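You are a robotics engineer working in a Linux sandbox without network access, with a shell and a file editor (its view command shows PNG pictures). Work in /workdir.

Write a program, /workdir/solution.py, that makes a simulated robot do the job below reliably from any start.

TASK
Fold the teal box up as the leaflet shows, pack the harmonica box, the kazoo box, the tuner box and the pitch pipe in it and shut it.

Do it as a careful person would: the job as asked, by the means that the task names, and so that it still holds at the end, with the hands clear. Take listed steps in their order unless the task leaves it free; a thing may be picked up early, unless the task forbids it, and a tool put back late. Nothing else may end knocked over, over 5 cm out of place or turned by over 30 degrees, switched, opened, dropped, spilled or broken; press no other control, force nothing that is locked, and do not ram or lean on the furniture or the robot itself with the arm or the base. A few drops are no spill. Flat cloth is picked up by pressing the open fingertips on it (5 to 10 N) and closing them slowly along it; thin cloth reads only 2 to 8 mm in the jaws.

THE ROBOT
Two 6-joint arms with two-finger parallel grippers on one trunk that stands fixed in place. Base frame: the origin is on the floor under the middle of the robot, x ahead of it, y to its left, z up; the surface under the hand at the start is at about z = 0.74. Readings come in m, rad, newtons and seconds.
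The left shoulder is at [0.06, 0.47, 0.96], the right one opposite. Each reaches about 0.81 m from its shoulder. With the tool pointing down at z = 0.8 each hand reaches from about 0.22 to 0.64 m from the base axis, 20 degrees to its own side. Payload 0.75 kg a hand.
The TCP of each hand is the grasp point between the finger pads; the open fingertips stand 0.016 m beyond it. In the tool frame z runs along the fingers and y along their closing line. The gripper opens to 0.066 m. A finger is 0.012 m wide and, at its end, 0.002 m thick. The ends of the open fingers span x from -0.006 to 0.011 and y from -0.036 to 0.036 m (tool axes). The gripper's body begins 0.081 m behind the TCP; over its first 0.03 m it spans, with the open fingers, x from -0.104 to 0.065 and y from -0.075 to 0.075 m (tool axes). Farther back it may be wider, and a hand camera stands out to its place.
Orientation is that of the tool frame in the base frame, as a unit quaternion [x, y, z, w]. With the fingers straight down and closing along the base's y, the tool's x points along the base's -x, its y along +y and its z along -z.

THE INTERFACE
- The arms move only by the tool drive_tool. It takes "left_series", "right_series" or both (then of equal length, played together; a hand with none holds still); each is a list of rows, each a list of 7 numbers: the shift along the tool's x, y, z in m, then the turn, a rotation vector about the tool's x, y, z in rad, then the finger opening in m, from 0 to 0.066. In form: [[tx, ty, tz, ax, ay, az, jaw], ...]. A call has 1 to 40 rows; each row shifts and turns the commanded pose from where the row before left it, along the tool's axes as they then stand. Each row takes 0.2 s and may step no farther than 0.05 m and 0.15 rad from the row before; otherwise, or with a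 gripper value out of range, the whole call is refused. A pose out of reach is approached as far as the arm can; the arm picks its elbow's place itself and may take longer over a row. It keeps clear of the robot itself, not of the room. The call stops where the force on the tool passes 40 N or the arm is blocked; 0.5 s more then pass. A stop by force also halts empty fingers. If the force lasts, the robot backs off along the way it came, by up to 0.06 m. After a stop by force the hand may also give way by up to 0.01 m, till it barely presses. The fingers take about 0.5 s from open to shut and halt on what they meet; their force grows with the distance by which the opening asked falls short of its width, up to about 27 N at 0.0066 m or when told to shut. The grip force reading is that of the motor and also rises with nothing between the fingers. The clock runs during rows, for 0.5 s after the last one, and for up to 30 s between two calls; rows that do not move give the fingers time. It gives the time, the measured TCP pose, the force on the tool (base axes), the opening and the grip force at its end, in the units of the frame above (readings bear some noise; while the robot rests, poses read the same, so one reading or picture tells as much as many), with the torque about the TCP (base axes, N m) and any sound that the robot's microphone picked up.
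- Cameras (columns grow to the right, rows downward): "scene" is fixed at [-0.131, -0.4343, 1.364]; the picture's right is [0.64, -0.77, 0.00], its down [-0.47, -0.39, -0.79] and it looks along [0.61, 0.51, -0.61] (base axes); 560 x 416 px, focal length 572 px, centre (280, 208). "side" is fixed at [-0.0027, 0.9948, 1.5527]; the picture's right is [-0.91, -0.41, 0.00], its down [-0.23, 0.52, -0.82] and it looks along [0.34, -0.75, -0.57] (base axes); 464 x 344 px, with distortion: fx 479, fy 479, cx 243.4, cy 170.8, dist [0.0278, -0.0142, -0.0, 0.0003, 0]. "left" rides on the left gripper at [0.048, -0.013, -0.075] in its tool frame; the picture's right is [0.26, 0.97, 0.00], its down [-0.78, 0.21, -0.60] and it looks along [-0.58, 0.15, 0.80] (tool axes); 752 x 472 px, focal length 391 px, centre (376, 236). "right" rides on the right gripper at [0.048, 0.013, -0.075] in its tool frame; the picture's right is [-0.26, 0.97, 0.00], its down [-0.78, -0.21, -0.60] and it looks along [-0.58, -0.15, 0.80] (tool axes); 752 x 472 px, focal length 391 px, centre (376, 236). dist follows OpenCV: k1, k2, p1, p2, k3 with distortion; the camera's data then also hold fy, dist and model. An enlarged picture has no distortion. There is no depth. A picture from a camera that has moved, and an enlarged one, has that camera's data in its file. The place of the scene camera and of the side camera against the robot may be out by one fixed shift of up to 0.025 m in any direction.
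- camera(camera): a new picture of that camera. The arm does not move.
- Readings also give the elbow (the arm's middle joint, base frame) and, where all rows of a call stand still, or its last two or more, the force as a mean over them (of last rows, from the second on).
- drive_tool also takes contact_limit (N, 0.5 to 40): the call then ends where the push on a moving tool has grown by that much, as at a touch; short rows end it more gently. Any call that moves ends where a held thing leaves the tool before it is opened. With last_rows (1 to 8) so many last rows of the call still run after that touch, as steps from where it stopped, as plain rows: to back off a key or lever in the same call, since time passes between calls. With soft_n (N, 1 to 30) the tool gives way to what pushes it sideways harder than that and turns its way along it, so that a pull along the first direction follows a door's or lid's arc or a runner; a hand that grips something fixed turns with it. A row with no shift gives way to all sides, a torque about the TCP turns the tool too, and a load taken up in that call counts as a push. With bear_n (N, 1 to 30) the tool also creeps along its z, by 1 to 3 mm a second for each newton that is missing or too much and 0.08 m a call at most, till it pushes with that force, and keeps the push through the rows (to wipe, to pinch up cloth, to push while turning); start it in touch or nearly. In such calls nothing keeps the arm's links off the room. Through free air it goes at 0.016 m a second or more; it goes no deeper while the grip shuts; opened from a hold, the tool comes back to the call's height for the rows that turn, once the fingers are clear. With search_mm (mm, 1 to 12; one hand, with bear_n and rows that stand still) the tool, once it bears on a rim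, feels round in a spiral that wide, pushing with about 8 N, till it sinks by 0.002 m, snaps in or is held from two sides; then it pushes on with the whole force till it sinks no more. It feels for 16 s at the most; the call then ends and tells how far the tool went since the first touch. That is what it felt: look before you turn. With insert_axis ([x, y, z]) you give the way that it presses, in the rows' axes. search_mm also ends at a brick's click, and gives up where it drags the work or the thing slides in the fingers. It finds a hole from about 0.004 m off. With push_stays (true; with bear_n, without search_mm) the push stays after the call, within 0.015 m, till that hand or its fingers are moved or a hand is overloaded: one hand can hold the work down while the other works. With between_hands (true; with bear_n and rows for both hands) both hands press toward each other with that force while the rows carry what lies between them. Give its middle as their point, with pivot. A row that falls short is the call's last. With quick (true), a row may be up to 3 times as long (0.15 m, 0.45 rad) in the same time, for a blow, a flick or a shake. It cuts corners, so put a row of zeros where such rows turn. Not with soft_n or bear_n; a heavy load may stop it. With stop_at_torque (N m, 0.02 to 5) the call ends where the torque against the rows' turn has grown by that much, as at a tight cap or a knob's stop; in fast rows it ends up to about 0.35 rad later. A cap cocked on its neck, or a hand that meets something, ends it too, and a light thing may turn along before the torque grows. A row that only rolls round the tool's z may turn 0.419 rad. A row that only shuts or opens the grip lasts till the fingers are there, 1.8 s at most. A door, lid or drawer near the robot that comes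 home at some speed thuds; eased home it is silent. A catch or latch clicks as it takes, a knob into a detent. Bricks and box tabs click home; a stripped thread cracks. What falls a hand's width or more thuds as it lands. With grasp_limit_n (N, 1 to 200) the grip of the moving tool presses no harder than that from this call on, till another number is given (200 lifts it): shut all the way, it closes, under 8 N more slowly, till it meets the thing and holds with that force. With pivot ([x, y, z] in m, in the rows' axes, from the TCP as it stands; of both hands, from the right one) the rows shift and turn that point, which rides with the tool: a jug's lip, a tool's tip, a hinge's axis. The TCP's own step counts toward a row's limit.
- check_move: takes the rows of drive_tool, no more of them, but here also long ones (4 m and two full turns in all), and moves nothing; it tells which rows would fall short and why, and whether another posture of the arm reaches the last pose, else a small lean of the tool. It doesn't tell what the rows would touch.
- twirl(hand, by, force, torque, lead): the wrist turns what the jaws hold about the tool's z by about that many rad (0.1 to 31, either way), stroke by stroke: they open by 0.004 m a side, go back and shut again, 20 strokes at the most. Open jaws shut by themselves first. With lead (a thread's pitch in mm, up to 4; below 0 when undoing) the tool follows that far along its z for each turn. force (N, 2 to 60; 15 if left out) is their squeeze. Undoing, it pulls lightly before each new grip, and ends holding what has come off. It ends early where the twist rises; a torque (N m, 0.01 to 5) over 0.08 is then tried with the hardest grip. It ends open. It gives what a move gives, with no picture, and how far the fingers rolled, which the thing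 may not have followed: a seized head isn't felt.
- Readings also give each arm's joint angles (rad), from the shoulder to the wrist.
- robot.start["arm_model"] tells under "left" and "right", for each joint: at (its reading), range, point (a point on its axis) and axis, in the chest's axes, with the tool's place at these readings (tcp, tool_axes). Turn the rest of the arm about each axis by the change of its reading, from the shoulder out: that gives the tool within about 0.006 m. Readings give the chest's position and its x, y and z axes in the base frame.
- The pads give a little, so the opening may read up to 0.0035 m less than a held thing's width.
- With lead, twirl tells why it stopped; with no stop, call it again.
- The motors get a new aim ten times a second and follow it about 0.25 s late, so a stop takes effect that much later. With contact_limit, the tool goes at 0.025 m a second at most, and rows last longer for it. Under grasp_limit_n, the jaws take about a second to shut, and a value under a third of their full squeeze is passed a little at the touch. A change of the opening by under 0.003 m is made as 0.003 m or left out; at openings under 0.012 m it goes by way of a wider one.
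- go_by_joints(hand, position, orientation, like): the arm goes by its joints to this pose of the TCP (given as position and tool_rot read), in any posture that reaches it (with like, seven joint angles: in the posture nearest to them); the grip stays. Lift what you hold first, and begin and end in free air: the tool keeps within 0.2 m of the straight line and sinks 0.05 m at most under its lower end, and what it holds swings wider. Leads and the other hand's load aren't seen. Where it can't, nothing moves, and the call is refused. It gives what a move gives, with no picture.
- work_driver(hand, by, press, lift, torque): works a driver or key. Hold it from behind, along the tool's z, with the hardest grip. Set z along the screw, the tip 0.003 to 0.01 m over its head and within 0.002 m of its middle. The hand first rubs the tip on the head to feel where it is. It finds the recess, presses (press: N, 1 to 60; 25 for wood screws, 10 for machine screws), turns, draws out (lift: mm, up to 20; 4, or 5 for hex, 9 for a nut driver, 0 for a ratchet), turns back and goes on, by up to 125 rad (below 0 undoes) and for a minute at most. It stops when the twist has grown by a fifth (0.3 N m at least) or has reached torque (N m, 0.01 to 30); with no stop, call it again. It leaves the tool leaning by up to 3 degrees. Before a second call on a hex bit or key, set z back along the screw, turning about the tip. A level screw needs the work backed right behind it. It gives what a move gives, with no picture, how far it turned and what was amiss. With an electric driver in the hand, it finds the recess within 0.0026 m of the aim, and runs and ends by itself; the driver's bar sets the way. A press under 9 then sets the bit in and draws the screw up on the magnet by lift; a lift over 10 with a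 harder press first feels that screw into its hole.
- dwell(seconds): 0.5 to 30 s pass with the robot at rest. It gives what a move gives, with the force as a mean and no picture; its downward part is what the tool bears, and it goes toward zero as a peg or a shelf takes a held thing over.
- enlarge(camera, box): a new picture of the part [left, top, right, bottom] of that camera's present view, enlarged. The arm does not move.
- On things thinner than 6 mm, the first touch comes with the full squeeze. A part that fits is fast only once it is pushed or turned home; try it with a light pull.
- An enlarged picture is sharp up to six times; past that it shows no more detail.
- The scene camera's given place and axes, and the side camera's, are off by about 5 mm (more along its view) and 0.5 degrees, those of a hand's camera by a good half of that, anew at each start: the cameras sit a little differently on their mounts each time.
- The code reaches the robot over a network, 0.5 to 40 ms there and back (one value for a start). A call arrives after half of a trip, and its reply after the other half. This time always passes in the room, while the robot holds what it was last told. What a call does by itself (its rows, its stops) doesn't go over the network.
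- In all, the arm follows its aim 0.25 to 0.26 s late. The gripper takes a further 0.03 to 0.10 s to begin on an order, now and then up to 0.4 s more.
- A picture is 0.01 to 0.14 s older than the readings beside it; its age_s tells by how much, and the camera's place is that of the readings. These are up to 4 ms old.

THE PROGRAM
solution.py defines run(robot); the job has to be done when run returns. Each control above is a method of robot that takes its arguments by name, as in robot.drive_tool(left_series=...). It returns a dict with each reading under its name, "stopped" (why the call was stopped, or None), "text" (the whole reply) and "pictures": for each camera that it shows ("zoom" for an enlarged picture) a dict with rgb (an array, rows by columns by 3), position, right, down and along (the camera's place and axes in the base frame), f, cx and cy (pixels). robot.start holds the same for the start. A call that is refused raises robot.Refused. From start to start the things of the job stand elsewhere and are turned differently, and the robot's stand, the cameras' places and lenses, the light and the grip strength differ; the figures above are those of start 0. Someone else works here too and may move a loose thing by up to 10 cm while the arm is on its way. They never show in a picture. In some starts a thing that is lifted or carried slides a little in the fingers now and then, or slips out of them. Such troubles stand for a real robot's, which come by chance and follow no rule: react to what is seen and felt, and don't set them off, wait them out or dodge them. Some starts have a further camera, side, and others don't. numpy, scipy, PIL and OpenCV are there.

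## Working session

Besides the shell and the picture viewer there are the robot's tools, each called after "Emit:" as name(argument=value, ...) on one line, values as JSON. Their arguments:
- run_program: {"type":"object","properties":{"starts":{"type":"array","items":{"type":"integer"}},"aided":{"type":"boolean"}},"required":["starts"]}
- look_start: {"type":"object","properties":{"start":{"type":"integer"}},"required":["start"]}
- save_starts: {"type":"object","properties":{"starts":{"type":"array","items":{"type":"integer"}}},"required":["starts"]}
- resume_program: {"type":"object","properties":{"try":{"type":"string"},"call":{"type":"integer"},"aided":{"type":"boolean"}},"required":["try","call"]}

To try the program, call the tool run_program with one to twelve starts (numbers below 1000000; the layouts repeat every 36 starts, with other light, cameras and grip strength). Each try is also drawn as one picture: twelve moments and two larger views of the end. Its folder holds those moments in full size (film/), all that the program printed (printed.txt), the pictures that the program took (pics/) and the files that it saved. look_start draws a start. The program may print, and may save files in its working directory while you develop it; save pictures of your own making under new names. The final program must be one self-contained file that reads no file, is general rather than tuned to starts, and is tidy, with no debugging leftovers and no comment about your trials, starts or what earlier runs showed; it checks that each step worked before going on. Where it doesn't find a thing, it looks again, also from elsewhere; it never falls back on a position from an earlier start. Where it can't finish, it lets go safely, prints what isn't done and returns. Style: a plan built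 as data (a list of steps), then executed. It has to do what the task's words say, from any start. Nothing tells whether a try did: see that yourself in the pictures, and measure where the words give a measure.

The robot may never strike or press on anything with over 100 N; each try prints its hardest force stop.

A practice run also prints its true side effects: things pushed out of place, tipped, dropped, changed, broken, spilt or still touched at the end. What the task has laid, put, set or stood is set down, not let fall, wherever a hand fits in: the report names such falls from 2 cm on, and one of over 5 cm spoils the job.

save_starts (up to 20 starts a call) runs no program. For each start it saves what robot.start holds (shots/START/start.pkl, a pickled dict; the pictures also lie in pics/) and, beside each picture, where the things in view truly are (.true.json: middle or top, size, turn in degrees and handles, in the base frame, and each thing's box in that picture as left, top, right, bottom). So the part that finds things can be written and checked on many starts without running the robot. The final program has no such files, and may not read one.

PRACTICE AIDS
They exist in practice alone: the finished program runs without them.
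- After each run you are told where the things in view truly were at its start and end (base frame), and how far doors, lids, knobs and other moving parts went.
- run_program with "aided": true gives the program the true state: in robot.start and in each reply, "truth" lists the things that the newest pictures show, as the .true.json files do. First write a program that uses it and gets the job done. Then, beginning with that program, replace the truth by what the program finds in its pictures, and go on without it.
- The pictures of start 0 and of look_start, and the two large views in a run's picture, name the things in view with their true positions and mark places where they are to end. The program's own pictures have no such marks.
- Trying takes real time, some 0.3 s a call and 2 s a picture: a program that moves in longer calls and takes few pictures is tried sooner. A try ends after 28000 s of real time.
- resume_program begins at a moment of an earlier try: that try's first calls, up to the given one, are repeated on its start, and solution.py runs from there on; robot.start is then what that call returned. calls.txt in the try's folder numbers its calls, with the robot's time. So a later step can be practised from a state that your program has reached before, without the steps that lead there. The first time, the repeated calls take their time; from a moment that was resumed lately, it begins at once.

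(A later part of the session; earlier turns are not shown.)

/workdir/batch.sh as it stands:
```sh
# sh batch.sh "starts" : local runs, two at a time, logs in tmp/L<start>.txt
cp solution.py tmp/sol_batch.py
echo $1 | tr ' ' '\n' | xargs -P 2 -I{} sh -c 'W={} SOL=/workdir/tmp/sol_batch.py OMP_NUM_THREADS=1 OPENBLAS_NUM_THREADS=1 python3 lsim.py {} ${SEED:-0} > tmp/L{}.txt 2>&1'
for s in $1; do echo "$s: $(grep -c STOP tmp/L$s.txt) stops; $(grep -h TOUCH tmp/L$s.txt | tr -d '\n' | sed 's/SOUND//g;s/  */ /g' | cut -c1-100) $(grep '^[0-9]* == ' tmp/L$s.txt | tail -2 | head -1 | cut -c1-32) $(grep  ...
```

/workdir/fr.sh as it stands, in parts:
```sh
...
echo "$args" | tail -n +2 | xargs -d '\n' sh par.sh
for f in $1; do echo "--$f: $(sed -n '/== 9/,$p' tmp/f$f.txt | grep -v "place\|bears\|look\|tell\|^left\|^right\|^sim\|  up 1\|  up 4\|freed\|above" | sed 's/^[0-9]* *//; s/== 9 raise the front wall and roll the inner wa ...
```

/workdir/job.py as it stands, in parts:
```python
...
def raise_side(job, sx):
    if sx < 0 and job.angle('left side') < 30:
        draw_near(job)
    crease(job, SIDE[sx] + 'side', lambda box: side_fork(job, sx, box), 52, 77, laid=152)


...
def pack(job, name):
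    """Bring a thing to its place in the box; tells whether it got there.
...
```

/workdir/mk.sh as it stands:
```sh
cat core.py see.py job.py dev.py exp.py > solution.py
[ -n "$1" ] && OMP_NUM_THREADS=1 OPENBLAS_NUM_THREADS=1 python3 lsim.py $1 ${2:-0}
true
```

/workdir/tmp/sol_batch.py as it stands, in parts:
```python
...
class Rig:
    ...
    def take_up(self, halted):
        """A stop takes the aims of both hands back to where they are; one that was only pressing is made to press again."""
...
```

```bash
cd /workdir && sed -n '/== 4 /,/touch/p' tmp/L12.txt | cut -c1-150; sed -n '/== 4 /,/touch/p' tmp/L17.txt | cut -c1-150; sed -n '/== 9 /,$p' tmp/L17.txt | cut -c1-220 | head -70; tail -12 tmp/L12.txt | cut -c1-200
```

```text
63 == 4 raise the left side box 377,239,-8 
65 look12 l 100/100 |  sd0.7
    place [0.404 0.249] -8.003 cost 10 slack [88]
70   bears left z 3.4 push 12 F [-1.  0. 23.]
77 look13 l 97/97 box 400,250,-7 |  sd0.8
79 look14 l 151/151 | LS=-0~0.1 sd0.6
    touch z 0.1 press 12 F 25 u -1.9 gap 59.9 of 60.7 grip 10
62 == 4 raise the left side box 369,276,-1 
64 look12 l 96/96 |  sd0.8
    place [0.403 0.276] -1.004 cost 0 slack [102]
69   bears left z 3.4 push 12 F [-1.  0. 23.]
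76 look13 l 91/91 box 399,277,0 |  sd0.8
78 look14 l 152/152 | LS=0~0.1 sd0.6
    touch z 0.1 press 12 F 25 u -1.5 gap 59.6 of 60.7 grip 10
452 == 9 raise the front wall and roll the inner wall over box 382,254,0 LS=77 RS=77 LF=79 RF=78 WT=14 
    place [0.355 0.245] 0 cost 54 slack [22, 107]
456 look39 l 100/100 | LS=77~0.2 sd0.5
466 look40 l 101/101 box 355,244,0 | LS=77~0.5 sd0.9
470 look41 l 210/210 | FW=-0~0.3 IW=14~1.1 sd0.7
478   bears left z 5.5 push 23 F [ 3. -2. 36.]
486   up 13,32 FW=12 WT=34 IW=10 r F[  0  -2 -11] miss[ 0 -3 -1]
488   up 42,31 FW=36 r F[ -8 -20   7] miss[ 0 -3 -2]
489   up 16,15 FW=14 WT=17 IW=2 r F[-1 -4 10] miss[ 0 -3 -2]
494   up 41,31 FW=39 WT=35 IW=10 r F[ -7 -20   9] miss[1 1 6]
496   up 88,31 FW=87 LF=91 RF=91 WT=31 r F[ -7 -21  11] miss[1 2 5]
498   up 87,55 FW=91 LF=98 RF=99 WT=34 r F[ -8 -21  19] miss[0 3 9]
500   up 84,84 LS=83 RS=83 FW=81 LF=96 RF=96 WT=73 r F[ -7 -17  25] miss[0 0 5]
507 look42 l 49/49 WT=79 |  sd2.0
508   freed r F[1 2 6] miss[0 0 1]
   SOUND TOUCH leftcam/rightrail t510 [[0.42, 0.18, 0.82], [0.29, 0.18, 0.81]]
513   above r F[1 2 6] miss[0 1 1]
514   taken gap 36.2 l F[ 7 -8 15] miss[ 0 -3  6] r F[1 2 6] miss[-1  1  1]
522   eased LF=93 RF=93 gap 33.8
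525   down tilt1 LS=90 RS=90 LF=89 RF=89 WT=54 IW=74 z 43.8
529   eased box 352,251,0 LS=85 RS=85 FW=70 WT=61 IW=45 gap 31.8
532   down LS=90 RS=90 WT=56 IW=65 z 48.3
   STOP force 41 row 1/8 WT/leftf-1=20.6,10.9 IW/leftf1=25.2,17.6 [0.62 0.55 1.66 0.16 0.85 0.53]
535   eased box 352,255,0 LS=87 RS=87 FW=66 WT=64 IW=47 gap 31.7
538   down LS=90 RS=90 FW=69 WT=59 IW=61 z 49.3
   STOP force 42 row 1/8 IW/leftf1=25.3,8.2 IW/leftf-1=6.0,4.2 [0.62 0.55 1.66 0.16 0.86 0.52]
539 TROUBLE WT=65 IW=53 close_front:1387 | curl_inner_wall:1345 Failed('the inner wall catches on the ears')
548 look43 l 258/258 box 351,262,1 LS=78 RS=78 FW=46 LF=79 RF=78 WT=47 IW=36 |  sd1.2
    place [0.365 0.2  ] -5 cost 24 slack [56, 71]
554 look44 l 91/91 | LS=77~0.4 sd0.6
565 look45 l 88/88 box 363,201,-5 | LS=77~0.4 sd0.9
569 look46 l 163/163 | FW=46~0.4 IW=82~1.4 sd0.7
577   bears left z 5.5 push 23 F [ 4. -3. 33.]
585   up 71,78 FW=58 WT=55 IW=41 r F[ -6 -20   9] miss[-2  5  8]
587   up 88,78 FW=69 LF=96 RF=96 r F[ 0 -2 10] miss[-2  4  8]
589   up 87,82 LS=83 RS=83 FW=65 WT=60 IW=47 r F[ -5 -15  17] miss[-2  2  5]
590   up 84,84 LS=89 RS=90 FW=57 LF=87 RF=87 WT=66 IW=52 r F[ -3 -11  21] miss[-2 -1  0]
598 look47 l 50/50 |  sd1.4
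599   freed r F[0 1 6] miss[0 0 0]
601   above r F[0 0 6] miss[0 0 0]
603   taken WT=70 IW=49 gap 35.6 l F[ 11 -12  14] miss[ 2 -5  7] r F[0 0 6] miss[-1  0  0]
611   eased FW=52 WT=73 IW=46 gap 33.2
614   down LF=92 RF=92 WT=55 IW=67 z 51.9
   STOP force 41 row 1/8 IW/leftf1=6.8,4.8 1/leftf1=20.6,10.8 [0.7  0.64 1.49 0.15 0.93 0.53]
617   eased box 362,204,-4 LF=87 RF=87 WT=70 IW=49 gap 31.5
620   down WT=58 IW=64 z 52.9
   STOP force 41 row 1/8 IW/leftf1=14.8,4.6 1/leftf1=26.6,8.5 [0.69 0.64 1.49 0.16 0.93 0.51]
622   eased box 361,207,-4 FW=45 WT=70 IW=50 gap 31.5
626   down tilt1 WT=62 IW=61 z 53.2
   STOP force 41 row 1/8 IW/leftf1=11.6,5.4 1/leftf1=14.8,10.4 [0.7  0.64 1.48 0.16 0.93 0.53]
627 TROUBLE WT=65 IW=57 close_front:1387 | curl_inner_wall:1345 Failed('the inner wall catches on the ears')
636 look48 l 236/236 box 361,212,-3 LS=78 RS=78 LF=79 RF=78 WT=47 IW=36 |  sd0.9
    place [0.365 0.2  ] -5 cost 24 slack [56, 71]
642 look49 l 91/91 | LS=77~0.3 sd0.7
653 look50 l 94/94 box 363,199,-4 | LS=77~0.4 sd0.9
657 look51 l 137/137 | FW=46~0.4 IW=82~1.4 sd0.7
666   bears left z 5.5 push 23 F [ 2. -1. 36.]
675   up 71,78 FW=58 WT=55 IW=41 r F[ -6 -20   8] miss[0 4 8]
677   up 88,78 FW=68 LF=94 RF=95 r F[-1 -3 11] miss[0 3 9]
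678   up 87,82 LS=86 RS=86 FW=62 LF=92 RF=92 WT=62 IW=49 r F[ -4 -14  18] miss[0 1 3]
680   up 84,84 LS=90 RS=90 FW=58 LF=87 RF=88 WT=66 IW=52 r F[ -4 -10  22] miss[ 0 -1 -1]
688 look52 l 54/54 |  sd1.4
689   freed r F[ 0 -1  5] miss[0 0 0]
693   above r F[0 0 5] miss[-1  1  0]
695   taken WT=69 IW=49 gap 35.7 l F[ 12 -11  14] miss[ 1 -5  8] r F[-1  0  5] miss[-2  1  0]
702   eased box 361,200,-4 FW=51 WT=72 IW=47 gap 33.2
706   down WT=57 IW=65 z 52.6
709   eased box 359,204,-4 FW=46 WT=70 IW=49 gap 31.5
713   down tilt1 WT=61 IW=61 z 53.3
   STOP force 44 row 1/8 IW/leftf1=15.7,7.3 1/leftf1=18.7,3.5 [0.71 0.64 1.48 0.15 0.94 0.54]
1055   both BW=85 WT=82 IW=97 LID=62 FL=60 
1059   behind FL=64 
1061   tuck box 335,177,-12 RB=89 LID=71 FL=101 left 84.8 miss [-2.1  1.6 -3.4]
1063   tuck LID=85 FL=95 left 82.9 miss [-1.6  2.   2.5]
1066   opened FL=91 
1068   pressed BW=88 LID=94 FL=85 tip [-20.4 -44.2  46.7]
    tell [np.int64(173), np.int64(286), np.int64(271), np.int64(194), np.int64(177)]
1088 look99 r 288/288 WT=79 IW=100 | LID=94~1.0 sd1.2
1092 == END box 334,176,-12 LS=90 RS=90 FW=89 BW=87 LF=90 RF=90 LB=90 RB=90 WT=79 IW=100 LID=94 FL=85 LW=90 RW=90 
left [0. 0. 0. 0. 0. 0. 0. 0. 0. 0. 0. 0.]
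right [0. 0. 0. 0. 0. 0. 0. 0. 0. 0. 0. 0.]
sim 1092s real 127s
```

```bash
cd /workdir && sed -n '/== 4 /,/== 6 /p' tmp/L17.txt | grep -v touch | cut -c1-120; for f in runs/051_start*/log.txt runs/048_start*/log.txt; do echo $f $(grep "== 9 " $f | cut -d' ' -f13-) $(sed -n '/== 9 /,/== 10 /p' $f | grep -c TROUBLE) "|" $(sed -n '/== 9 /,/== 10 /p' $f | grep " up 8" | head -3 | cut -d' ' -f5- | sed 's/r F.*//' | tr '\n' ';'); done
```

```text
62 == 4 raise the left side box 369,276,-1 
64 look12 l 96/96 |  sd0.8
    place [0.403 0.276] -1.004 cost 0 slack [102]
69   bears left z 3.4 push 12 F [-1.  0. 23.]
76 look13 l 91/91 box 399,277,0 |  sd0.8
78 look14 l 152/152 | LS=0~0.1 sd0.6
88   fold 38 LS=31 gap 45.8 of 57.4
94 look15 l 110/110 LS=10 | LS=10~1.1 sd1.3
103   fold 60 box 402,277,0 LS=53 gap 45.2 of 52.9
109 look16 l 111/111 LS=23 | LS=23~0.7 sd1.4
120   fold 77 LS=71 gap 43.6 of 49.1
126 look17 l 99/99 LS=34 | LS=34~0.6 sd1.4
137   fold 96 LS=91 gap 37.5 of 41.4
143 look18 l 102/102 LS=45 | LS=45~0.6 sd1.4
154   fold 121 LS=121 gap 19.2 of 22.4
161 look19 l 98/98 LS=64 | LS=64~0.5 sd1.4
170   laid 152 LS=145 LF=-6 LB=-6 
179 look20 l 86/86 box 395,279,0 LS=79 LF=-0 LB=-0 | LS=79~0.6 sd1.6
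179 == 5 raise the right side box 395,279,0 LS=79 
    place [0.413 0.24 ] 0 cost 49 slack [42]
180 look21 l 101/101 | LS=78~0.4 sd0.9
190 look22 l 108/108 box 411,241,0 | LS=78~0.5 sd0.9
194 look23 l 101/101 | RS=0~0.4 sd0.9
204   fold 38 RS=38 gap 55.8 of 57.7
209 look24 l 112/112 box 408,241,0 RS=14 | RS=14~1.2 sd0.9
222   fold 68 box 399,243,0 RS=59 gap 46.8 of 53.7
228 look25 l 105/105 RS=30 | RS=30~1.0 sd1.1
240   fold 92 RS=98 gap 40.0 of 45.3
246 look26 l 97/97 box 394,244,0 RS=50 | RS=50~0.5 sd1.2
256   fold 110 RS=110 gap 28.3 of 29.5
263 look27 l 91/91 box 388,245,0 RS=57 | RS=57~0.7 sd1.3
276   laid 152 box 385,246,0 RS=144 RF=-5 RB=-6 
285 look28 l 86/86 box 387,249,0 RS=79 RF=-0 RB=-0 | RS=79~0.5 sd1.5
285 == 6 turn the left front ear in box 387,249,0 LS=77 RS=79 
runs/051_start11/log.txt over box 372,197,-1 LS=83 RS=84 LF=77 RF=77 LB=-10 RB=-9 WT=17 0 | 88,35 LS=78 RS=78 FW=92 LF=97 RF=97 ;87,55 WT=38 IW=12 ;84,84 LS=91 RS=91 FW=83 LF=92 RF=92 WT=94 ;
runs/051_start15/log.txt over box 378,201,0 LS=82 RS=82 LF=76 RF=77 LB=-7 RB=-5 WT=15 1 | 88,32 LS=77 RS=77 FW=90 LF=94 RF=94 ;87,55 FW=93 LF=101 RF=101 WT=38 ;84,84 LS=84 RS=84 LF=107 RF=107 WT=72 IW=9 ;
runs/051_start19/log.txt over box 368,200,0 LS=80 RS=82 LF=76 RF=76 LB=-3 RB=-7 WT=15 0 | 88,32 LS=76 RS=77 FW=92 LF=97 RF=96 ;87,55 LF=102 RF=103 WT=39 IW=9 ;84,84 LS=91 RS=91 FW=83 LF=95 RF=95 WT=94 ;
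runs/051_start36/log.txt over box 366,191,1 LS=85 RS=83 LF=76 RF=77 LB=-17 RB=-9 WT=12 0 | 88,32 RS=78 FW=91 LF=95 RF=95 ;87,55 LF=99 RF=99 WT=38 IW=14 ;84,84 LS=90 RS=90 FW=81 LF=89 RF=89 WT=92 ;
runs/051_start39/log.txt over box 371,197,0 LS=79 RS=86 LF=76 RF=77 LB=-4 RB=-12 WT=16 0 | 88,33 LS=76 RS=79 FW=89 LF=93 RF=92 ;87,55 FW=92 LF=100 RF=102 WT=36 IW=8 ;84,84 LS=79 LF=107 RF=106 WT=53 ;
runs/051_start41/log.txt over box 377,203,-2 LS=82 RS=83 LF=77 RF=76 LB=-9 RB=-8 WT=14 1 | 88,32 box 376,196,0 LS=77 RS=78 FW=89 LF=93 RF=93 WT=28 ;87,55 FW=92 LF=99 RF=99 WT=35 IW=10 ;84,84 LS=81 RS=81 LF=105 RF=105 WT=59 ;
runs/051_start42/log.txt over box 372,202,1 LS=83 RS=85 LF=76 RF=76 LB=-11 RB=-11 WT=16 0 | 88,36 LS=78 FW=91 LF=96 RF=96 ;87,55 LF=99 RF=99 WT=37 IW=11 ;84,84 LS=90 RS=90 FW=82 LF=89 RF=89 WT=93 ;
runs/051_start44/log.txt over box 364,205,0 LS=82 RS=82 LF=76 RF=77 LB=-8 RB=-9 WT=14 0 | 88,34 LS=77 RS=77 FW=92 LF=98 RF=98 WT=29 IW=8 ;87,55 LF=106 RF=106 WT=40 IW=11 ;84,84 LS=91 RS=91 FW=84 LF=96 RF=96 WT=94 ;
runs/051_start45/log.txt over box 357,187,0 LS=81 RS=83 LF=78 RF=76 LB=-6 RB=-9 WT=16 0 | 88,36 LS=77 RS=77 FW=92 LF=98 RF=98 ;87,55 LF=107 RF=106 WT=39 IW=10 ;84,84 LS=91 RS=91 FW=84 LF=97 RF=95 WT=94 IW=13 ;
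runs/051_start48/log.txt over box 372,250,0 LS=84 RS=80 LF=76 RF=76 LB=-13 WT=7 IW=14 4 | 88,39 box 375,247,0 LS=78 RS=76 FW=87 LF=89 RF=89 ;87,55 FW=91 LF=94 RF=94 ;84,84 LF=97 WT=22 IW=28 ;
runs/051_start53/log.txt over box 365,249,3 LS=83 RS=85 LF=76 RF=77 LB=-8 RB=-12 WT=17 0 | 88,37 LS=77 RS=79 FW=90 LF=95 RF=94 ;87,55 LF=98 RF=98 WT=36 IW=11 ;84,84 LS=82 RS=82 LF=101 WT=59 IW=16 ;
runs/051_start7/log.txt over box 367,201,0 LS=82 RS=82 LF=77 RF=76 LB=-5 RB=-8 WT=16 IW=3 0 | 88,37 LS=77 RS=77 FW=92 LF=97 RF=97 ;87,55 LF=107 RF=106 WT=42 IW=12 ;84,84 LS=91 RS=91 FW=84 LF=96 RF=96 WT=93 ;
runs/048_start1/log.txt over box 352,178,0 LS=83 RS=85 LF=77 RF=76 LB=-10 RB=-12 WT=16 0 | 88,37 LS=78 RS=79 FW=89 LF=93 RF=93 ;87,55 LF=97 RF=97 WT=35 ;84,84 FW=92 RF=100 WT=40 IW=14 ;
runs/048_start12/log.txt 0 |
runs/048_start13/log.txt over box 376,197,-1 LS=83 RS=81 LF=77 RF=76 LB=-10 RB=-6 WT=15 0 | 88,33 LS=78 RS=76 FW=92 LF=97 RF=97 ;87,55 LF=108 RF=105 WT=43 IW=9 ;84,84 LS=91 RS=91 FW=86 LF=97 RF=97 WT=95 ;
runs/048_start16/log.txt 0 |
runs/048_start17/log.txt 0 |
runs/048_start3/log.txt over box 374,200,0 LS=81 RS=85 LF=77 RF=76 LB=-6 RB=-12 WT=16 0 | 88,34 LS=77 RS=78 FW=91 LF=96 RF=95 ;87,55 LF=100 RF=100 WT=38 IW=8 ;84,84 LS=90 RS=90 FW=82 LF=92 RF=90 WT=94 ;
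runs/048_start4/log.txt over box 361,203,3 LS=82 RS=83 LF=76 RF=76 LB=-4 RB=-9 WT=16 0 | 88,33 LS=77 RS=77 FW=91 LF=95 RF=95 ;87,55 LF=101 RF=101 WT=39 IW=8 ;84,84 LS=91 RS=90 FW=84 LF=94 RF=93 WT=95 ;
runs/048_start5/log.txt over box 370,203,0 LS=81 RS=84 LF=77 RF=77 LB=-6 RB=-11 WT=16 0 | 88,36 LS=77 RS=79 FW=90 LF=95 RF=94 ;87,55 LF=101 RF=101 WT=40 ;84,84 LS=91 RS=90 FW=83 LF=93 RF=92 WT=93 IW=13 ;
runs/048_start6/log.txt over box 365,207,1 LS=83 RS=83 LF=77 RF=77 LB=-10 RB=-8 WT=16 0 | 88,37 LS=78 RS=78 FW=92 LF=97 RF=97 WT=30 ;87,55 LF=101 RF=101 WT=39 IW=11 ;84,84 LS=91 RS=90 FW=84 LF=93 RF=92 WT=94 ;
runs/048_start7/log.txt over box 369,202,0 LS=79 RS=85 LF=77 RF=76 LB=-3 RB=-12 WT=8 IW=12 0 | 88,37 LS=76 RS=78 FW=91 LF=94 RF=96 ;87,55 LF=102 RF=105 WT=24 IW=28 ;84,84 LS=80 RS=81 FW=89 RF=97 WT=48 IW=36 ;
runs/048_start8/log.txt over box 369,208,0 LS=85 RS=85 LF=77 RF=77 LB=-12 RB=-11 WT=16 0 | 88,33 RS=79 FW=91 LF=95 RF=96 ;87,55 LF=99 RF=98 WT=41 IW=10 ;84,84 LS=90 RS=90 FW=84 LF=89 RF=89 WT=88 IW=26 ;
runs/048_start9/log.txt over box 357,203,2 LS=82 RS=82 LF=76 RF=77 LB=-7 RB=-8 WT=16 0 | 88,37 LS=77 RS=78 FW=92 LF=97 RF=97 ;87,55 LF=102 RF=102 WT=40 IW=10 ;84,84 LS=90 RS=90 FW=84 LF=92 RF=92 WT=94 ;
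```

```bash
cd /workdir && sed -i "s/side_fork(job, sx, box), 52, 77, laid=152/side_fork(job, sx, box), 52, 80.5, laid=152/" job.py && sh mk.sh && CFG="var=0.03 IW=1.03" sh batch.sh "17 10"; grep -h "== 9\|laid\|== END\|TROUBLE" tmp/L17.txt tmp/L10.txt | cut -c1-160
```

```text
17: 2 stops;  1046 == 22 shut the lid box 371, 
10: 14 stops;  492 == 9 raise the front wall an run:1948 | carry_out:1842 Failed(Failed('the inner wall catches on the ears'))
170   laid 152 LS=145 LF=-6 LB=-6 
276   laid 152 box 385,246,0 RS=144 RF=-5 RB=-6 
296   laid 158 box 381,252,-1 RS=138 
470 == 9 raise the front wall and roll the inner wall over box 382,256,0 LS=77 RS=77 LF=78 RF=78 WT=13 
721   laid 166 box 434,137,4 LW=166 
797   laid 166 box 417,136,5 RW=165 
1108 == END box 372,128,-18 LS=90 RS=90 FW=89 BW=87 LF=90 RF=90 LB=90 RB=90 WT=81 IW=100 LID=95 FL=83 LW=90 RW=89 
173   laid 152 LS=137 
191   laid 158 box 399,156,-9 LS=138 
294   laid 152 box 368,199,-1 RS=144 RF=-5 RB=-6 
315   laid 158 box 369,202,0 RS=139 
492 == 9 raise the front wall and roll the inner wall over box 375,199,0 LS=77 RS=78 LF=78 RF=78 WT=14 
570 TROUBLE box 372,208,0 LS=87 RS=87 WT=81 IW=30 close_front:1387 | curl_inner_wall:1345 Failed('the inner wall catches on the ears')
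658 TROUBLE WT=78 IW=41 close_front:1387 | curl_inner_wall:1345 Failed('the inner wall catches on the ears')
746 TROUBLE WT=78 IW=41 close_front:1387 | curl_inner_wall:1345 Failed('the inner wall catches on the ears')
833 TROUBLE WT=77 IW=42 close_front:1387 | curl_inner_wall:1345 Failed('the inner wall catches on the ears')
840 == END box 373,217,2 LS=78 RS=79 FW=45 LF=79 RF=79 WT=48 IW=22 
```

```bash
cd /workdir && grep -h -A2 "laid 15[28]" runs/04[78]_start*/log.txt runs/051_start*/log.txt | grep -v "^--\|== " | sed 's/box [-0-9,]* //; s/sd.*//; s/look[0-9]* l [0-9/]*//' | cut -c1-70 | paste - - | awk '{$1="";print}' | sort | uniq | head -60
```

```text
 LS=79 LF=-3 LB=-3 | LS=78~0.4 361 laid 152 RS=149 RF=-26 RB=-26
 LS=79 | LS=79~0.3 331 laid 152 RS=147 RF=-22 RB=-22
 LS=80 LF=-3 LB=-3 | LS=79~0.4 371 laid 152 RS=145 RF=-16 RB=-16
 LS=80 LF=-4 LB=-4 | LS=77~0.4 400 laid 152 RS=119
 LS=80 | LS=74~0.4 207 laid 158 LS=149 LF=-25 LB=-25
 LS=82 LF=-5 LB=-6 | LS=79~0.3 315 laid 152 RS=146 RF=-18 RB=-18
 LS=82 LF=-6 LB=-6 | LS=76~0.4 347 laid 152 RS=146 RF=-19 RB=-19
 LS=82 LF=-7 LB=-7 | LS=80~0.4 326 laid 152 RS=146 RF=-20 RB=-20
 LS=82 LF=-7 LB=-7 | LS=81~0.3 313 laid 152 RS=144 RF=-15 RB=-15
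 LS=82 LF=-8 LB=-8 | LS=82~0.3 359 laid 152 RS=146 RF=-19 RB=-20
 LS=82 LF=-9 LB=-9 | LS=81~0.3 332 laid 152 RS=146 RF=-18 RB=-18
 LS=83 LF=-10 LB=-10 | LS=82~0.3 310 laid 152 RS=146 RF=-20 RB=-20
 LS=83 LF=-10 LB=-10 | LS=82~0.3 317 laid 152 RS=147 RF=-21 RB=-22
 LS=83 LF=-11 LB=-11 | LS=82~0.3 316 laid 152 RS=148 RF=-26 RB=-26
 LS=83 LF=-8 LB=-8 | LS=82~0.3 444 laid 152 RS=149 RF=-26 RB=-26
 LS=84 LF=-13 LB=-13 | LS=83~0.3 408 laid 152 RS=142 RF=-9 RB=-9
 LS=86 LF=-12 LB=-12 | LS=85~0.3 344 laid 152 RS=148 RF=-25 RB=-25
 LS=86 LF=-17 LB=-17 | LS=85~0.3 338 laid 152 RS=146 RF=-19 RB=-19
 RS=70 | RS=70~0.6 425 laid 158 RS=149 RF=-27 RB=-27
 RS=80 RF=-1 RB=-1 | RS=80~0.6 307 laid 152 LS=142 LF=-14 LB=-14
 RS=81 RF=-5 RB=-5 | RS=82~0.3 205 laid 152 LS=138 LF=-7 LB=-7
 RS=81 RF=-7 RB=-7 | RS=82~0.3 200 laid 152 LS=150 LF=-31 LB=-32
 RS=82 RF=-8 RB=-8 | RS=83~0.3
 RS=82 RF=-8 RB=-8 | RS=83~0.3 179 laid 152 LS=147 LF=-21 LB=-21
 RS=82 RF=-8 RB=-9 | RS=83~0.3 278 laid 152 LS=149 LF=-27 LB=-28
 RS=82 RF=-9 RB=-9 | RS=83~0.3 200 laid 152 LS=142 LF=-12 LB=-12
 RS=82 RF=-9 RB=-9 | RS=83~0.3 248 laid 152 LS=143 LF=-16 LB=-16
 RS=83 RF=-8 RB=-8 | RS=83~0.3 177 laid 152 LS=148 LF=-23 LB=-24
 RS=83 RF=-8 RB=-8 | RS=83~0.3 200 laid 152 LS=134
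 RS=84 RF=-9 RB=-9 | RS=84~0.3 199 laid 152 LS=146 LF=-18 LB=-19
 RS=85 RF=-11 RB=-11 | RS=85~0.3 195 laid 152 LS=142 LF=-16 LB=-16
 RS=85 RF=-11 RB=-11 | RS=85~0.3 212 laid 152 LS=143 LF=-17 LB=-17
 RS=85 RF=-12 RB=-12 | RS=85~0.3 180 laid 152 LS=141 LF=-9 LB=-9
 RS=85 RF=-12 RB=-12 | RS=86~0.4 188 laid 152 LS=138 LF=-4 LB=-4
 RS=86 RF=-12 RB=-12 | RS=86~0.4 197 laid 152 LS=146 LF=-20 LB=-20
 UNSEEN 76/98 RS=84 RF=-10 RB=-10 | RS=84~0.4 343 | RS=84~0.3
 laid 152 LS=139 LF=-10 LB=-11 172 LS=82 LF=-6 LB=-6 | LS=81~0.4
 laid 152 LS=139 LF=-4 LB=-5 175 LS=82 | LS=81~0.4
 laid 152 LS=140 LF=-8 LB=-8 211 LS=81 | LS=79~0.6
 laid 152 LS=141 LF=-10 LB=-10 237 LS=81 LF=-6 LB=-6 | LS=78~0.4
 laid 152 LS=143 LF=-16 LB=-16 211 LS=82 LF=-7 LB=-7 | LS=81~0.3
 laid 152 LS=147 LF=-21 LB=-22 193 LS=83 LF=-10 LB=-10 | LS=83~0.3
 laid 152 LS=148 LF=-24 LB=-24 215 LS=83 LF=-10 LB=-10 | LS=83~0.3
 laid 152 RS=145 RF=-15 RB=-15 330 RS=81 RF=-6 RB=-6 | RS=81~0.3
 laid 152 RS=145 RF=-17 RB=-18 318 RS=82 RF=-6 RB=-6 | RS=83~0.3
 laid 152 RS=147 RF=-21 RB=-21 331 RS=82 RF=-9 RB=-9 | RS=83~0.4
 laid 152 RS=148 RF=-23 RB=-23 355 UNSEEN 75/96 RS=84 RF=-11 RB=-11 | RS=84~0.3
 laid 152 RS=148 RF=-25 RB=-26 408 RS=85 RF=-12 RB=-12 | RS=85~0.3
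 laid 152 RS=148 RF=-26 RB=-26 349 UNSEEN 74/97 RS=85 RF=-12 RB=-12 | RS=85~0.3
 laid 152 RS=149 RF=-26 RB=-26 350 RS=85 RF=-12 RB=-12 | RS=86~0.3
 | RS=84~0.3 185 laid 152 LS=147 LF=-21 LB=-21
 | RS=85~0.3 194 laid 152 LS=136
```

```bash
cd /workdir && sh mk.sh && cp job.py job_054.py && cp core.py core_054.py
```

```text
(no output)
```

Emit:
run_program(starts=[2,10,14,16,18,48,53,37,40,49,77,51], aided=true)

```text
start 2: the program ran to its end; ended at 1392 s after 1472 calls; force stops 1, the hardest at 40 N; side effects: none; picture: runs/054_start2/film.png
truly, at the start (base frame, m): teal box middle [0.399, 0.106, 0.741], turned 19.0 degrees; harmonica box middle [0.383, -0.19, 0.759], turned -88.0 degrees; teal box inside top [0.398, 0.107, 0.743], turned 19.0 degrees; kazoo box middle [0.456, -0.186, 0.759], turned -85.0 degrees; tuner box middle [0.309, -0.195, 0.759], turned -91.0 degrees; pitch pipe middle [0.533, -0.181, 0.757], turned -86.0 degrees; goods board middle [0.423, -0.188, 0.744], turned -86.0 degrees; teal box left side middle [0.285, 0.066, 0.741], turned to 0.0 degrees (shut 90.0, open 0.0); teal box left front ear middle [0.318, -0.031, 0.741], turned to -0.0 degrees (shut 90.0, open 0.0); teal box left back ear middle [0.252, 0.161, 0.741], turned to 0.0 degrees (shut 90.0, open 0.0); teal box inner wall middle [0.449, -0.041, 0.741], turned to -0.0 degrees (shut 90.0, open 0.0); teal box front wall middle [0.432, 0.01, 0.741], turned to -0.0 degrees (shut 90.0, open 0.0); teal box wall top middle [0.441, -0.016, 0.741], turned to -0.0 degrees (shut 90.0, open 0.0); teal box back wall middle [0.366, 0.201, 0.741], turned to -0.0 degrees (shut 90.0, open 0.0); teal box left lid wing middle [0.229, 0.258, 0.741], turned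 to 0.0 degrees (shut 90.0, open 0.0); teal box lid middle [0.334, 0.291, 0.741], turned to 0.0 degrees (shut 90.0, open 0.0)
truly, at the end (base frame, m): teal box middle [0.357, 0.084, 0.741], turned -21.0 degrees; harmonica box middle [0.407, 0.069, 0.754], turned -110.0 degrees; kazoo box middle [0.364, 0.084, 0.754], turned -111.0 degrees; tuner box middle [0.324, 0.128, 0.754], turned -111.0 degrees; pitch pipe middle [0.302, 0.069, 0.752], turned -48.0 degrees; goods board middle [0.423, -0.188, 0.744], turned -86.0 degrees; recorder foot joint middle [0.329, 0.551, 0.762], turned -90.0 degrees; recorder middle joint middle [0.267, 0.625, 0.76], turned -90.0 degrees; recorder rest middle [0.3, 0.627, 0.746], turned -90.0 degrees; teal box left back ear middle [0.319, 0.178, 0.766], turned to 89.6 degrees (shut 90.0, open 0.0); teal box wall top middle [0.331, 0.016, 0.789], turned to 91.8 degrees (shut 90.0, open 0.0); recorder head joint middle [0.329, 0.667, 0.763], turned -90.0 degrees; teal box right front ear middle [0.394, -0.008, 0.766], turned to 89.6 degrees (shut 90.0, open 0.0); teal box front wall middle [0.33, 0.012, 0.766], turned to 89.4 degrees (shut 90.0, open 0.0); teal box inner wall middle [0.333, 0.019, 0.766], turned to 87.4 degrees (shut 90.0, open 0.0); teal box lid flap middle [0.334, 0.023, 0.763], turned to 87.2 degrees (shut 90.0, open 0.0)
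truly, parts that move: teal box left side turns from 90 (shut) to 0 (open) degrees: 0 at the start, 0 to 145.6 on the way, 89.5 at the end; teal box left front ear turns from 90 (shut) to 0 (open) degrees: -0 at the start, -18.2 to 146.4 on the way, 89.6 at the end; teal box left back ear turns from 90 (shut) to 0 (open) degrees: 0 at the start, -18.4 to 170.6 on the way, 89.6 at the end; teal box inner wall turns from 90 (shut) to 0 (open) degrees: -0 at the start, -0.4 to 109 on the way, 87.4 at the end; teal box front wall turns from 90 (shut) to 0 (open) degrees: -0 at the start, -4.4 to 92.6 on the way, 89.4 at the end; teal box wall top turns from 90 (shut) to 0 (open) degrees: -0 at the start, -0 to 98.2 on the way, 91.8 at the end; teal box back wall turns from 90 (shut) to 0 (open) degrees: -0 at the start, -1.8 to 90.5 on the way, 89.7 at the end; teal box left lid wing turns from 90 (shut) to 0 (open) degrees: 0 at the start, 0 to 167 on the way, 90.2 at the end

start 10: the program ran to its end; ended at 530 s after 568 calls; force stops 0; side effects: none; picture: runs/054_start10/film.png
truly, at the start (base frame, m): teal box middle [0.354, 0.142, 0.741], turned -11.0 degrees; harmonica box middle [0.426, -0.177, 0.759], turned 67.0 degrees; teal box inside top [0.354, 0.144, 0.743], turned -11.0 degrees; kazoo box middle [0.358, -0.15, 0.759], turned 70.0 degrees; tuner box middle [0.496, -0.205, 0.759], turned 64.0 degrees; pitch pipe middle [0.287, -0.121, 0.757], turned 68.0 degrees; teal box front wall middle [0.334, 0.043, 0.741], turned to -0.0 degrees (shut 90.0, open 0.0); teal box wall top middle [0.329, 0.016, 0.741], turned to -0.0 degrees (shut 90.0, open 0.0); teal box inner wall middle [0.324, -0.01, 0.741], turned to 0.0 degrees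 (shut 90.0, open 0.0); teal box left front ear middle [0.216, 0.065, 0.741], turned to -0.0 degrees (shut 90.0, open 0.0); teal box right front ear middle [0.452, 0.018, 0.741], turned to -0.0 degrees (shut 90.0, open 0.0); teal box left side middle [0.236, 0.165, 0.741], turned to 0.0 degrees (shut 90.0, open 0.0); teal box right side middle [0.472, 0.119, 0.741], turned to 0.0 degrees (shut 90.0, open 0.0); goods board middle [0.389, -0.162, 0.744], turned 68.0 degrees; teal box back wall middle [0.374, 0.241, 0.741], turned to -0.0 degrees (shut 90.0, open 0.0); teal box left back ear middle [0.255, 0.264, 0.741], turned to 0.0 degrees (shut 90.0, open 0.0)
truly, at the end (base frame, m): teal box middle [0.306, 0.225, 0.742], turned -3.0 degrees; harmonica box middle [0.426, -0.177, 0.759], turned 67.0 degrees; teal box inside top [0.306, 0.227, 0.743], turned -3.0 degrees; kazoo box middle [0.358, -0.15, 0.759], turned 70.0 degrees; tuner box middle [0.496, -0.205, 0.759], turned 64.0 degrees; pitch pipe middle [0.287, -0.121, 0.757], turned 68.0 degrees; teal box lid middle [0.318, 0.421, 0.741], turned to 0.0 degrees (shut 90.0, open 0.0); goods board middle [0.389, -0.162, 0.744], turned 68.0 degrees; teal box left back ear middle [0.208, 0.331, 0.765], turned to -7.9 degrees (shut 90.0, open 0.0); teal box left lid wing middle [0.208, 0.431, 0.742], turned to 0.1 degrees (shut 90.0, open 0.0); teal box back wall middle [0.312, 0.326, 0.742], turned to -0.0 degrees (shut 90.0, open 0.0); teal box lid flap middle [0.323, 0.512, 0.741], turned to -0.0 degrees (shut 90.0, open 0.0); teal box right back ear middle [0.415, 0.319, 0.765], turned to -6.2 degrees (shut 90.0, open 0.0); teal box right lid wing middle [0.428, 0.418, 0.742], turned to 0.8 degrees (shut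 90.0, open 0.0); teal box left side middle [0.206, 0.231, 0.765], turned to 80.7 degrees (shut 90.0, open 0.0); recorder foot joint middle [0.33, 0.63, 0.762], turned -90.0 degrees
truly, parts that move: teal box front wall turns from 90 (shut) to 0 (open) degrees: -0 at the start, -0 to 0.6 on the way, 0.2 at the end; teal box wall top turns from 90 (shut) to 0 (open) degrees: -0 at the start, -0.1 to 0.1 on the way, 0.1 at the end; teal box inner wall turns from 90 (shut) to 0 (open) degrees: 0 at the start, -0.1 to 0.1 on the way, 0.1 at the end; teal box left front ear turns from 90 (shut) to 0 (open) degrees: -0 at the start, -19.8 to -0 on the way, -5.4 at the end; teal box right front ear turns from 90 (shut) to 0 (open) degrees: -0 at the start, -16.2 to 0.4 on the way, -6.2 at the end; teal box left side turns from 90 (shut) to 0 (open) degrees: 0 at the start, 0 to 146.4 on the way, 80.7 at the end; teal box right side turns from 90 (shut) to 0 (open) degrees: 0 at the start, 0 to 145 on the way, 81.4 at the end; teal box back wall turns from 90 (shut) to 0 (open) degrees: -0 at the start, -0.2 to 0.7 on the way, -0 at the end

start 14: the program ran to its end; ended at 1348 s after 1429 calls; force stops 2, the hardest at 40 N; side effects: none; picture: runs/054_start14/film.png
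truly, at the start (base frame, m): teal box middle [0.47, 0.192, 0.741], turned -30.0 degrees; harmonica box middle [0.394, -0.121, 0.759], turned -76.0 degrees; teal box inside top [0.471, 0.193, 0.743], turned -30.0 degrees; kazoo box middle [0.465, -0.102, 0.759], turned -73.0 degrees; tuner box middle [0.322, -0.142, 0.759], turned -79.0 degrees; pitch pipe middle [0.539, -0.081, 0.757], turned -74.0 degrees; goods board middle [0.433, -0.111, 0.744], turned -74.0 degrees; teal box inner wall middle [0.392, 0.058, 0.741], turned to 0.0 degrees (shut 90.0, open 0.0); teal box wall top middle [0.405, 0.081, 0.741], turned to -0.0 degrees (shut 90.0, open 0.0); teal box left front ear middle [0.314, 0.165, 0.741], turned to -0.0 degrees (shut 90.0, open 0.0); teal box front wall middle [0.419, 0.105, 0.741], turned to -0.0 degrees (shut 90.0, open 0.0); teal box right front ear middle [0.522, 0.043, 0.741], turned to -0.0 degrees (shut 90.0, open 0.0); teal box left side middle [0.366, 0.253, 0.741], turned to 0.0 degrees (shut 90.0, open 0.0); teal box left back ear middle [0.417, 0.339, 0.741], turned to 0.0 degrees (shut 90.0, open 0.0); teal box right side middle [0.574, 0.131, 0.741], turned to 0.0 degrees (shut 90.0, open 0.0); teal box back wall middle [0.521, 0.279, 0.741], turned to -0.0 degrees (shut 90.0, open 0.0)
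truly, at the end (base frame, m): teal box middle [0.361, 0.081, 0.741], turned -21.0 degrees; harmonica box middle [0.409, 0.061, 0.754], turned -112.0 degrees; teal box inside top [0.361, 0.082, 0.743], turned -21.0 degrees; kazoo box middle [0.368, 0.08, 0.754], turned -111.0 degrees; tuner box middle [0.327, 0.125, 0.754], turned -112.0 degrees; pitch pipe middle [0.307, 0.066, 0.752], turned -41.0 degrees; goods board middle [0.433, -0.111, 0.744], turned -74.0 degrees; teal box wall top middle [0.334, 0.012, 0.789], turned to 92.6 degrees (shut 90.0, open 0.0); teal box right front ear middle [0.397, -0.012, 0.766], turned to 89.6 degrees (shut 90.0, open 0.0); teal box left back ear middle [0.322, 0.174, 0.766], turned to 89.5 degrees (shut 90.0, open 0.0); teal box front wall middle [0.333, 0.009, 0.766], turned to 89.4 degrees (shut 90.0, open 0.0); teal box inner wall middle [0.336, 0.016, 0.766], turned to 86.5 degrees (shut 90.0, open 0.0); teal box lid flap middle [0.337, 0.019, 0.763], turned to 85.9 degrees (shut 90.0, open 0.0); recorder foot joint middle [0.379, 0.68, 0.762], turned -90.0 degrees; teal box back wall middle [0.389, 0.153, 0.766], turned to 88.7 degrees (shut 90.0, open 0.0); teal box left front ear middle [0.272, 0.036, 0.766], turned to 89.6 degrees (shut 90.0, open 0.0)
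truly, parts that move: teal box inner wall turns from 90 (shut) to 0 (open) degrees: 0 at the start, -2.2 to 111.1 on the way, 86.5 at the end; teal box wall top turns from 90 (shut) to 0 (open) degrees: -0 at the start, -0.2 to 96.8 on the way, 92.6 at the end; teal box left front ear turns from 90 (shut) to 0 (open) degrees: -0 at the start, -19 to 146.5 on the way, 89.6 at the end; teal box front wall turns from 90 (shut) to 0 (open) degrees: -0 at the start, -4.8 to 91.9 on the way, 89.4 at the end; teal box right front ear turns from 90 (shut) to 0 (open) degrees: -0 at the start, -26.7 to 144.9 on the way, 89.6 at the end; teal box left side turns from 90 (shut) to 0 (open) degrees: 0 at the start, 0 to 146.2 on the way, 89.6 at the end; teal box left back ear turns from 90 (shut) to 0 (open) degrees: 0 at the start, -19.2 to 172 on the way, 89.5 at the end; teal box right side turns from 90 (shut) to 0 (open) degrees: 0 at the start, 0 to 147.5 on the way, 89.6 at the end

start 16: the program ran to its end; ended at 1337 s after 1461 calls; force stops 2, the hardest at 40 N; side effects: none; picture: runs/054_start16/film.png
truly, at the start (base frame, m): teal box middle [0.358, 0.197, 0.741], turned 19.0 degrees; harmonica box middle [0.4, -0.103, 0.759], turned -79.0 degrees; teal box inside top [0.357, 0.199, 0.743], turned 19.0 degrees; kazoo box middle [0.471, -0.086, 0.759], turned -76.0 degrees; tuner box middle [0.327, -0.119, 0.759], turned -82.0 degrees; pitch pipe middle [0.546, -0.069, 0.757], turned -77.0 degrees; goods board middle [0.439, -0.094, 0.744], turned -77.0 degrees; teal box inner wall middle [0.409, 0.051, 0.741], turned to -0.0 degrees (shut 90.0, open 0.0); teal box left front ear middle [0.278, 0.061, 0.741], turned to -0.0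 degrees (shut 90.0, open 0.0); teal box wall top middle [0.4, 0.076, 0.741], turned to -0.0 degrees (shut 90.0, open 0.0); teal box front wall middle [0.391, 0.102, 0.741], turned to -0.0 degrees (shut 90.0, open 0.0); teal box left side middle [0.244, 0.157, 0.741], turned to 0.0 degrees (shut 90.0, open 0.0); teal box back wall middle [0.324, 0.292, 0.741], turned to -0.0 degrees (shut 90.0, open 0.0); teal box left back ear middle [0.211, 0.252, 0.741], turned to 0.0 degrees (shut 90.0, open 0.0); teal box right side middle [0.471, 0.237, 0.741], turned to 0.0 degrees (shut 90.0, open 0.0); teal box right front ear middle [0.505, 0.141, 0.741], turned to -0.0 degrees (shut 90.0, open 0.0)
truly, at the end (base frame, m): teal box middle [0.358, 0.079, 0.741], turned -20.0 degrees; harmonica box middle [0.41, 0.065, 0.754], turned -109.0 degrees; teal box inside top [0.358, 0.081, 0.743], turned -20.0 degrees; kazoo box middle [0.367, 0.078, 0.754], turned -109.0 degrees; tuner box middle [0.325, 0.124, 0.754], turned -110.0 degrees; pitch pipe middle [0.304, 0.067, 0.752], turned -47.0 degrees; goods board middle [0.44, -0.094, 0.744], turned -77.0 degrees; recorder foot joint middle [0.33, 0.63, 0.762], turned -90.0 degrees; teal box wall top middle [0.332, 0.01, 0.789], turned to 92.5 degrees (shut 90.0, open 0.0); teal box right front ear middle [0.396, -0.013, 0.766], turned to 89.6 degrees (shut 90.0, open 0.0); teal box front wall middle [0.331, 0.007, 0.766], turned to 89.4 degrees (shut 90.0, open 0.0); teal box left back ear middle [0.318, 0.172, 0.766], turned to 89.5 degrees (shut 90.0, open 0.0); teal box inner wall middle [0.334, 0.014, 0.766], turned to 86.7 degrees (shut 90.0, open 0.0); teal box lid flap middle [0.335, 0.018, 0.763], turned to 86.7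 degrees (shut 90.0, open 0.0); teal box left front ear middle [0.269, 0.034, 0.766], turned to 89.6 degrees (shut 90.0, open 0.0); teal box back wall middle [0.384, 0.152, 0.766], turned to 89.3 degrees (shut 90.0, open 0.0)
truly, parts that move: teal box inner wall turns from 90 (shut) to 0 (open) degrees: -0 at the start, -1 to 110.3 on the way, 86.7 at the end; teal box left front ear turns from 90 (shut) to 0 (open) degrees: -0 at the start, -20.3 to 146.6 on the way, 89.6 at the end; teal box wall top turns from 90 (shut) to 0 (open) degrees: -0 at the start, -0.1 to 97.1 on the way, 92.5 at the end; teal box front wall turns from 90 (shut) to 0 (open) degrees: -0 at the start, -3.7 to 93.2 on the way, 89.4 at the end; teal box left side turns from 90 (shut) to 0 (open) degrees: 0 at the start, 0 to 146.8 on the way, 89.5 at the end; teal box back wall turns from 90 (shut) to 0 (open) degrees: -0 at the start, -1.1 to 90.5 on the way, 89.3 at the end; teal box left back ear turns from 90 (shut) to 0 (open) degrees: 0 at the start, -20.4 to 172 on the way, 89.5 at the end; teal box right side turns from 90 (shut) to 0 (open) degrees: 0 at the start, 0 to 145.7 on the way, 89.5 at the end

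start 18: the program ran to its end; ended at 764 s after 792 calls; force stops 0; side effects: none; picture: runs/054_start18/film.png
truly, at the start (base frame, m): teal box middle [0.377, 0.196, 0.741], turned 31.0 degrees; harmonica box middle [0.384, -0.098, 0.759], turned -89.0 degrees; teal box inside top [0.376, 0.197, 0.743], turned 31.0 degrees; kazoo box middle [0.457, -0.095, 0.759], turned -86.0 degrees; tuner box middle [0.309, -0.102, 0.759], turned -92.0 degrees; pitch pipe middle [0.534, -0.091, 0.757], turned -87.0 degrees; teal box front wall middle [0.43, 0.109, 0.741], turned to -0.0 degrees (shut 90.0, open 0.0); teal box left side middle [0.274, 0.133, 0.741], turned to 0.0 degrees (shut 90.0, open 0.0); teal box back wall middle [0.325, 0.282, 0.741], turned to -0.0 degrees (shut 90.0, open 0.0); teal box wall top middle [0.444, 0.086, 0.741], turned to -0.0 degrees (shut 90.0, open 0.0); teal box right side middle [0.481, 0.258, 0.741], turned to 0.0 degrees (shut 90.0, open 0.0); teal box left front ear middle [0.327, 0.046, 0.741], turned to -0.0 degrees (shut 90.0, open 0.0); teal box inner wall middle [0.458, 0.063, 0.741], turned to -0.0 degrees (shut 90.0, open 0.0); goods board middle [0.424, -0.096, 0.744], turned -87.0 degrees; teal box left back ear middle [0.222, 0.219, 0.741], turned to 0.0 degrees (shut 90.0, open 0.0); teal box right front ear middle [0.534, 0.17, 0.741], turned to -0.0 degrees (shut 90.0, open 0.0)
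truly, at the end (base frame, m): teal box middle [0.375, 0.196, 0.741], turned 0.0 degrees; harmonica box middle [0.384, -0.098, 0.759], turned -89.0 degrees; teal box inside top [0.375, 0.198, 0.743], turned 0.0 degrees; kazoo box middle [0.457, -0.095, 0.759], turned -86.0 degrees; tuner box middle [0.309, -0.102, 0.759], turned -92.0 degrees; pitch pipe middle [0.534, -0.091, 0.757], turned -87.0 degrees; teal box left lid wing middle [0.265, 0.395, 0.742], turned to 0.0 degrees (shut 90.0, open 0.0); teal box left back ear middle [0.274, 0.296, 0.765], turned to -8.3 degrees (shut 90.0, open 0.0); teal box lid middle [0.375, 0.392, 0.742], turned to -0.0 degrees (shut 90.0, open 0.0); teal box lid flap middle [0.375, 0.483, 0.741], turned to 0.0 degrees (shut 90.0, open 0.0); teal box back wall middle [0.375, 0.297, 0.742], turned to 0.0 degrees (shut 90.0, open 0.0); goods board middle [0.424, -0.096, 0.744], turned -87.0 degrees; teal box right lid wing middle [0.485, 0.395, 0.742], turned to 0.2 degrees (shut 90.0, open 0.0); teal box right back ear middle [0.477, 0.296, 0.765], turned to -10.5 degrees (shut 90.0, open 0.0); teal box left side middle [0.278, 0.196, 0.766], turned to 88.6 degrees (shut 90.0, open 0.0); recorder foot joint middle [0.329, 0.68, 0.762], turned -90.0 degrees
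truly, parts that move: teal box front wall turns from 90 (shut) to 0 (open) degrees: -0 at the start, -3.5 to 92.6 on the way, 89.5 at the end; teal box left side turns from 90 (shut) to 0 (open) degrees: 0 at the start, 0 to 146 on the way, 88.6 at the end; teal box back wall turns from 90 (shut) to 0 (open) degrees: -0 at the start, -1 to 1.1 on the way, 0 at the end; teal box wall top turns from 90 (shut) to 0 (open) degrees: -0 at the start, -0 to 95 on the way, 78.3 at the end; teal box right side turns from 90 (shut) to 0 (open) degrees: 0 at the start, 0 to 147.2 on the way, 88.7 at the end; teal box left front ear turns from 90 (shut) to 0 (open) degrees: -0 at the start, -18.4 to 146.5 on the way, 89.7 at the end; teal box inner wall turns from 90 (shut) to 0 (open) degrees: -0 at the start, -1.3 to 108.9 on the way, 100.7 at the end; teal box left back ear turns from 90 (shut) to 0 (open) degrees: 0 at the start, -18.5 to 0.1 on the way, -8.3 at the end

start 48: the program ran to its end; ended at 1353 s after 1491 calls; force stops 2, the hardest at 40 N; side effects: none; picture: runs/054_start48/film.png
truly, at the start (base frame, m): teal box middle [0.378, 0.239, 0.741], turned -8.0 degrees; harmonica box middle [0.461, -0.059, 0.759], turned -179.0 degrees; teal box inside top [0.378, 0.241, 0.743], turned -8.0 degrees; kazoo box middle [0.464, -0.132, 0.759], turned -176.0 degrees; tuner box middle [0.458, 0.016, 0.759], turned 178.0 degrees; pitch pipe middle [0.468, -0.209, 0.757], turned -177.0 degrees; teal box front wall middle [0.364, 0.139, 0.741], turned to -0.0 degrees (shut 90.0, open 0.0); teal box wall top middle [0.36, 0.112, 0.741], turned to -0.0 degrees (shut 90.0, open 0.0); teal box inner wall middle [0.357, 0.086, 0.741],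 turned to -0.0 degrees (shut 90.0, open 0.0); teal box right front ear middle [0.483, 0.121, 0.741], turned to -0.0 degrees (shut 90.0, open 0.0); teal box right side middle [0.498, 0.222, 0.741], turned to 0.0 degrees (shut 90.0, open 0.0); teal box left front ear middle [0.245, 0.155, 0.741], turned to -0.0 degrees (shut 90.0, open 0.0); teal box left side middle [0.259, 0.256, 0.741], turned to 0.0 degrees (shut 90.0, open 0.0); teal box back wall middle [0.392, 0.339, 0.741], turned to -0.0 degrees (shut 90.0, open 0.0); teal box right back ear middle [0.512, 0.321, 0.741], turned to 0.0 degrees (shut 90.0, open 0.0); teal box left back ear middle [0.273, 0.355, 0.741], turned to 0.0 degrees (shut 90.0, open 0.0)
truly, at the end (base frame, m): teal box middle [0.331, 0.178, 0.741], turned -15.0 degrees; harmonica box middle [0.384, 0.173, 0.754], turned -104.0 degrees; teal box inside top [0.331, 0.18, 0.743], turned -15.0 degrees; kazoo box middle [0.343, 0.183, 0.754], turned -101.0 degrees; tuner box middle [0.295, 0.22, 0.754], turned -106.0 degrees; pitch pipe middle [0.282, 0.161, 0.752], turned -135.0 degrees; teal box left back ear middle [0.282, 0.267, 0.766], turned to 89.5 degrees (shut 90.0, open 0.0); teal box back wall middle [0.351, 0.253, 0.766], turned to 88.3 degrees (shut 90.0, open 0.0); goods board middle [0.463, -0.099, 0.744], turned -177.0 degrees; teal box lid middle [0.333, 0.184, 0.786], turned to 94.3 degrees (shut 90.0, open 0.0); teal box left lid wing middle [0.243, 0.206, 0.768], turned to 90.3 degrees (shut 90.0, open 0.0); teal box right back ear middle [0.417, 0.231, 0.766], turned to 89.5 degrees (shut 90.0, open 0.0); teal box left side middle [0.237, 0.203, 0.766], turned to 89.6 degrees (shut 90.0, open 0.0); recorder foot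 joint middle [0.28, 0.68, 0.762], turned -90.0 degrees; teal box right lid wing middle [0.42, 0.159, 0.768], turned to 93.8 degrees (shut 90.0, open 0.0); teal box right side middle [0.424, 0.154, 0.766], turned to 89.6 degrees (shut 90.0, open 0.0)
truly, parts that move: teal box front wall turns from 90 (shut) to 0 (open) degrees: -0 at the start, -5 to 93.3 on the way, 89.4 at the end; teal box wall top turns from 90 (shut) to 0 (open) degrees: -0 at the start, -0.2 to 96.9 on the way, 92.3 at the end; teal box inner wall turns from 90 (shut) to 0 (open) degrees: -0 at the start, -0.1 to 110.6 on the way, 86.8 at the end; teal box right front ear turns from 90 (shut) to 0 (open) degrees: -0 at the start, -10.9 to 146.7 on the way, 89.6 at the end; teal box right side turns from 90 (shut) to 0 (open) degrees: 0 at the start, 0 to 140.3 on the way, 89.6 at the end; teal box left front ear turns from 90 (shut) to 0 (open) degrees: -0 at the start, -23.1 to 147.7 on the way, 89.6 at the end; teal box left side turns from 90 (shut) to 0 (open) degrees: 0 at the start, 0 to 148.1 on the way, 89.6 at the end; teal box back wall turns from 90 (shut) to 0 (open) degrees: -0 at the start, -1.1 to 90.5 on the way, 88.3 at the end

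start 53: the program ran to its end; ended at 794 s after 857 calls; force stops 0; side effects: none; picture: runs/054_start53/film.png
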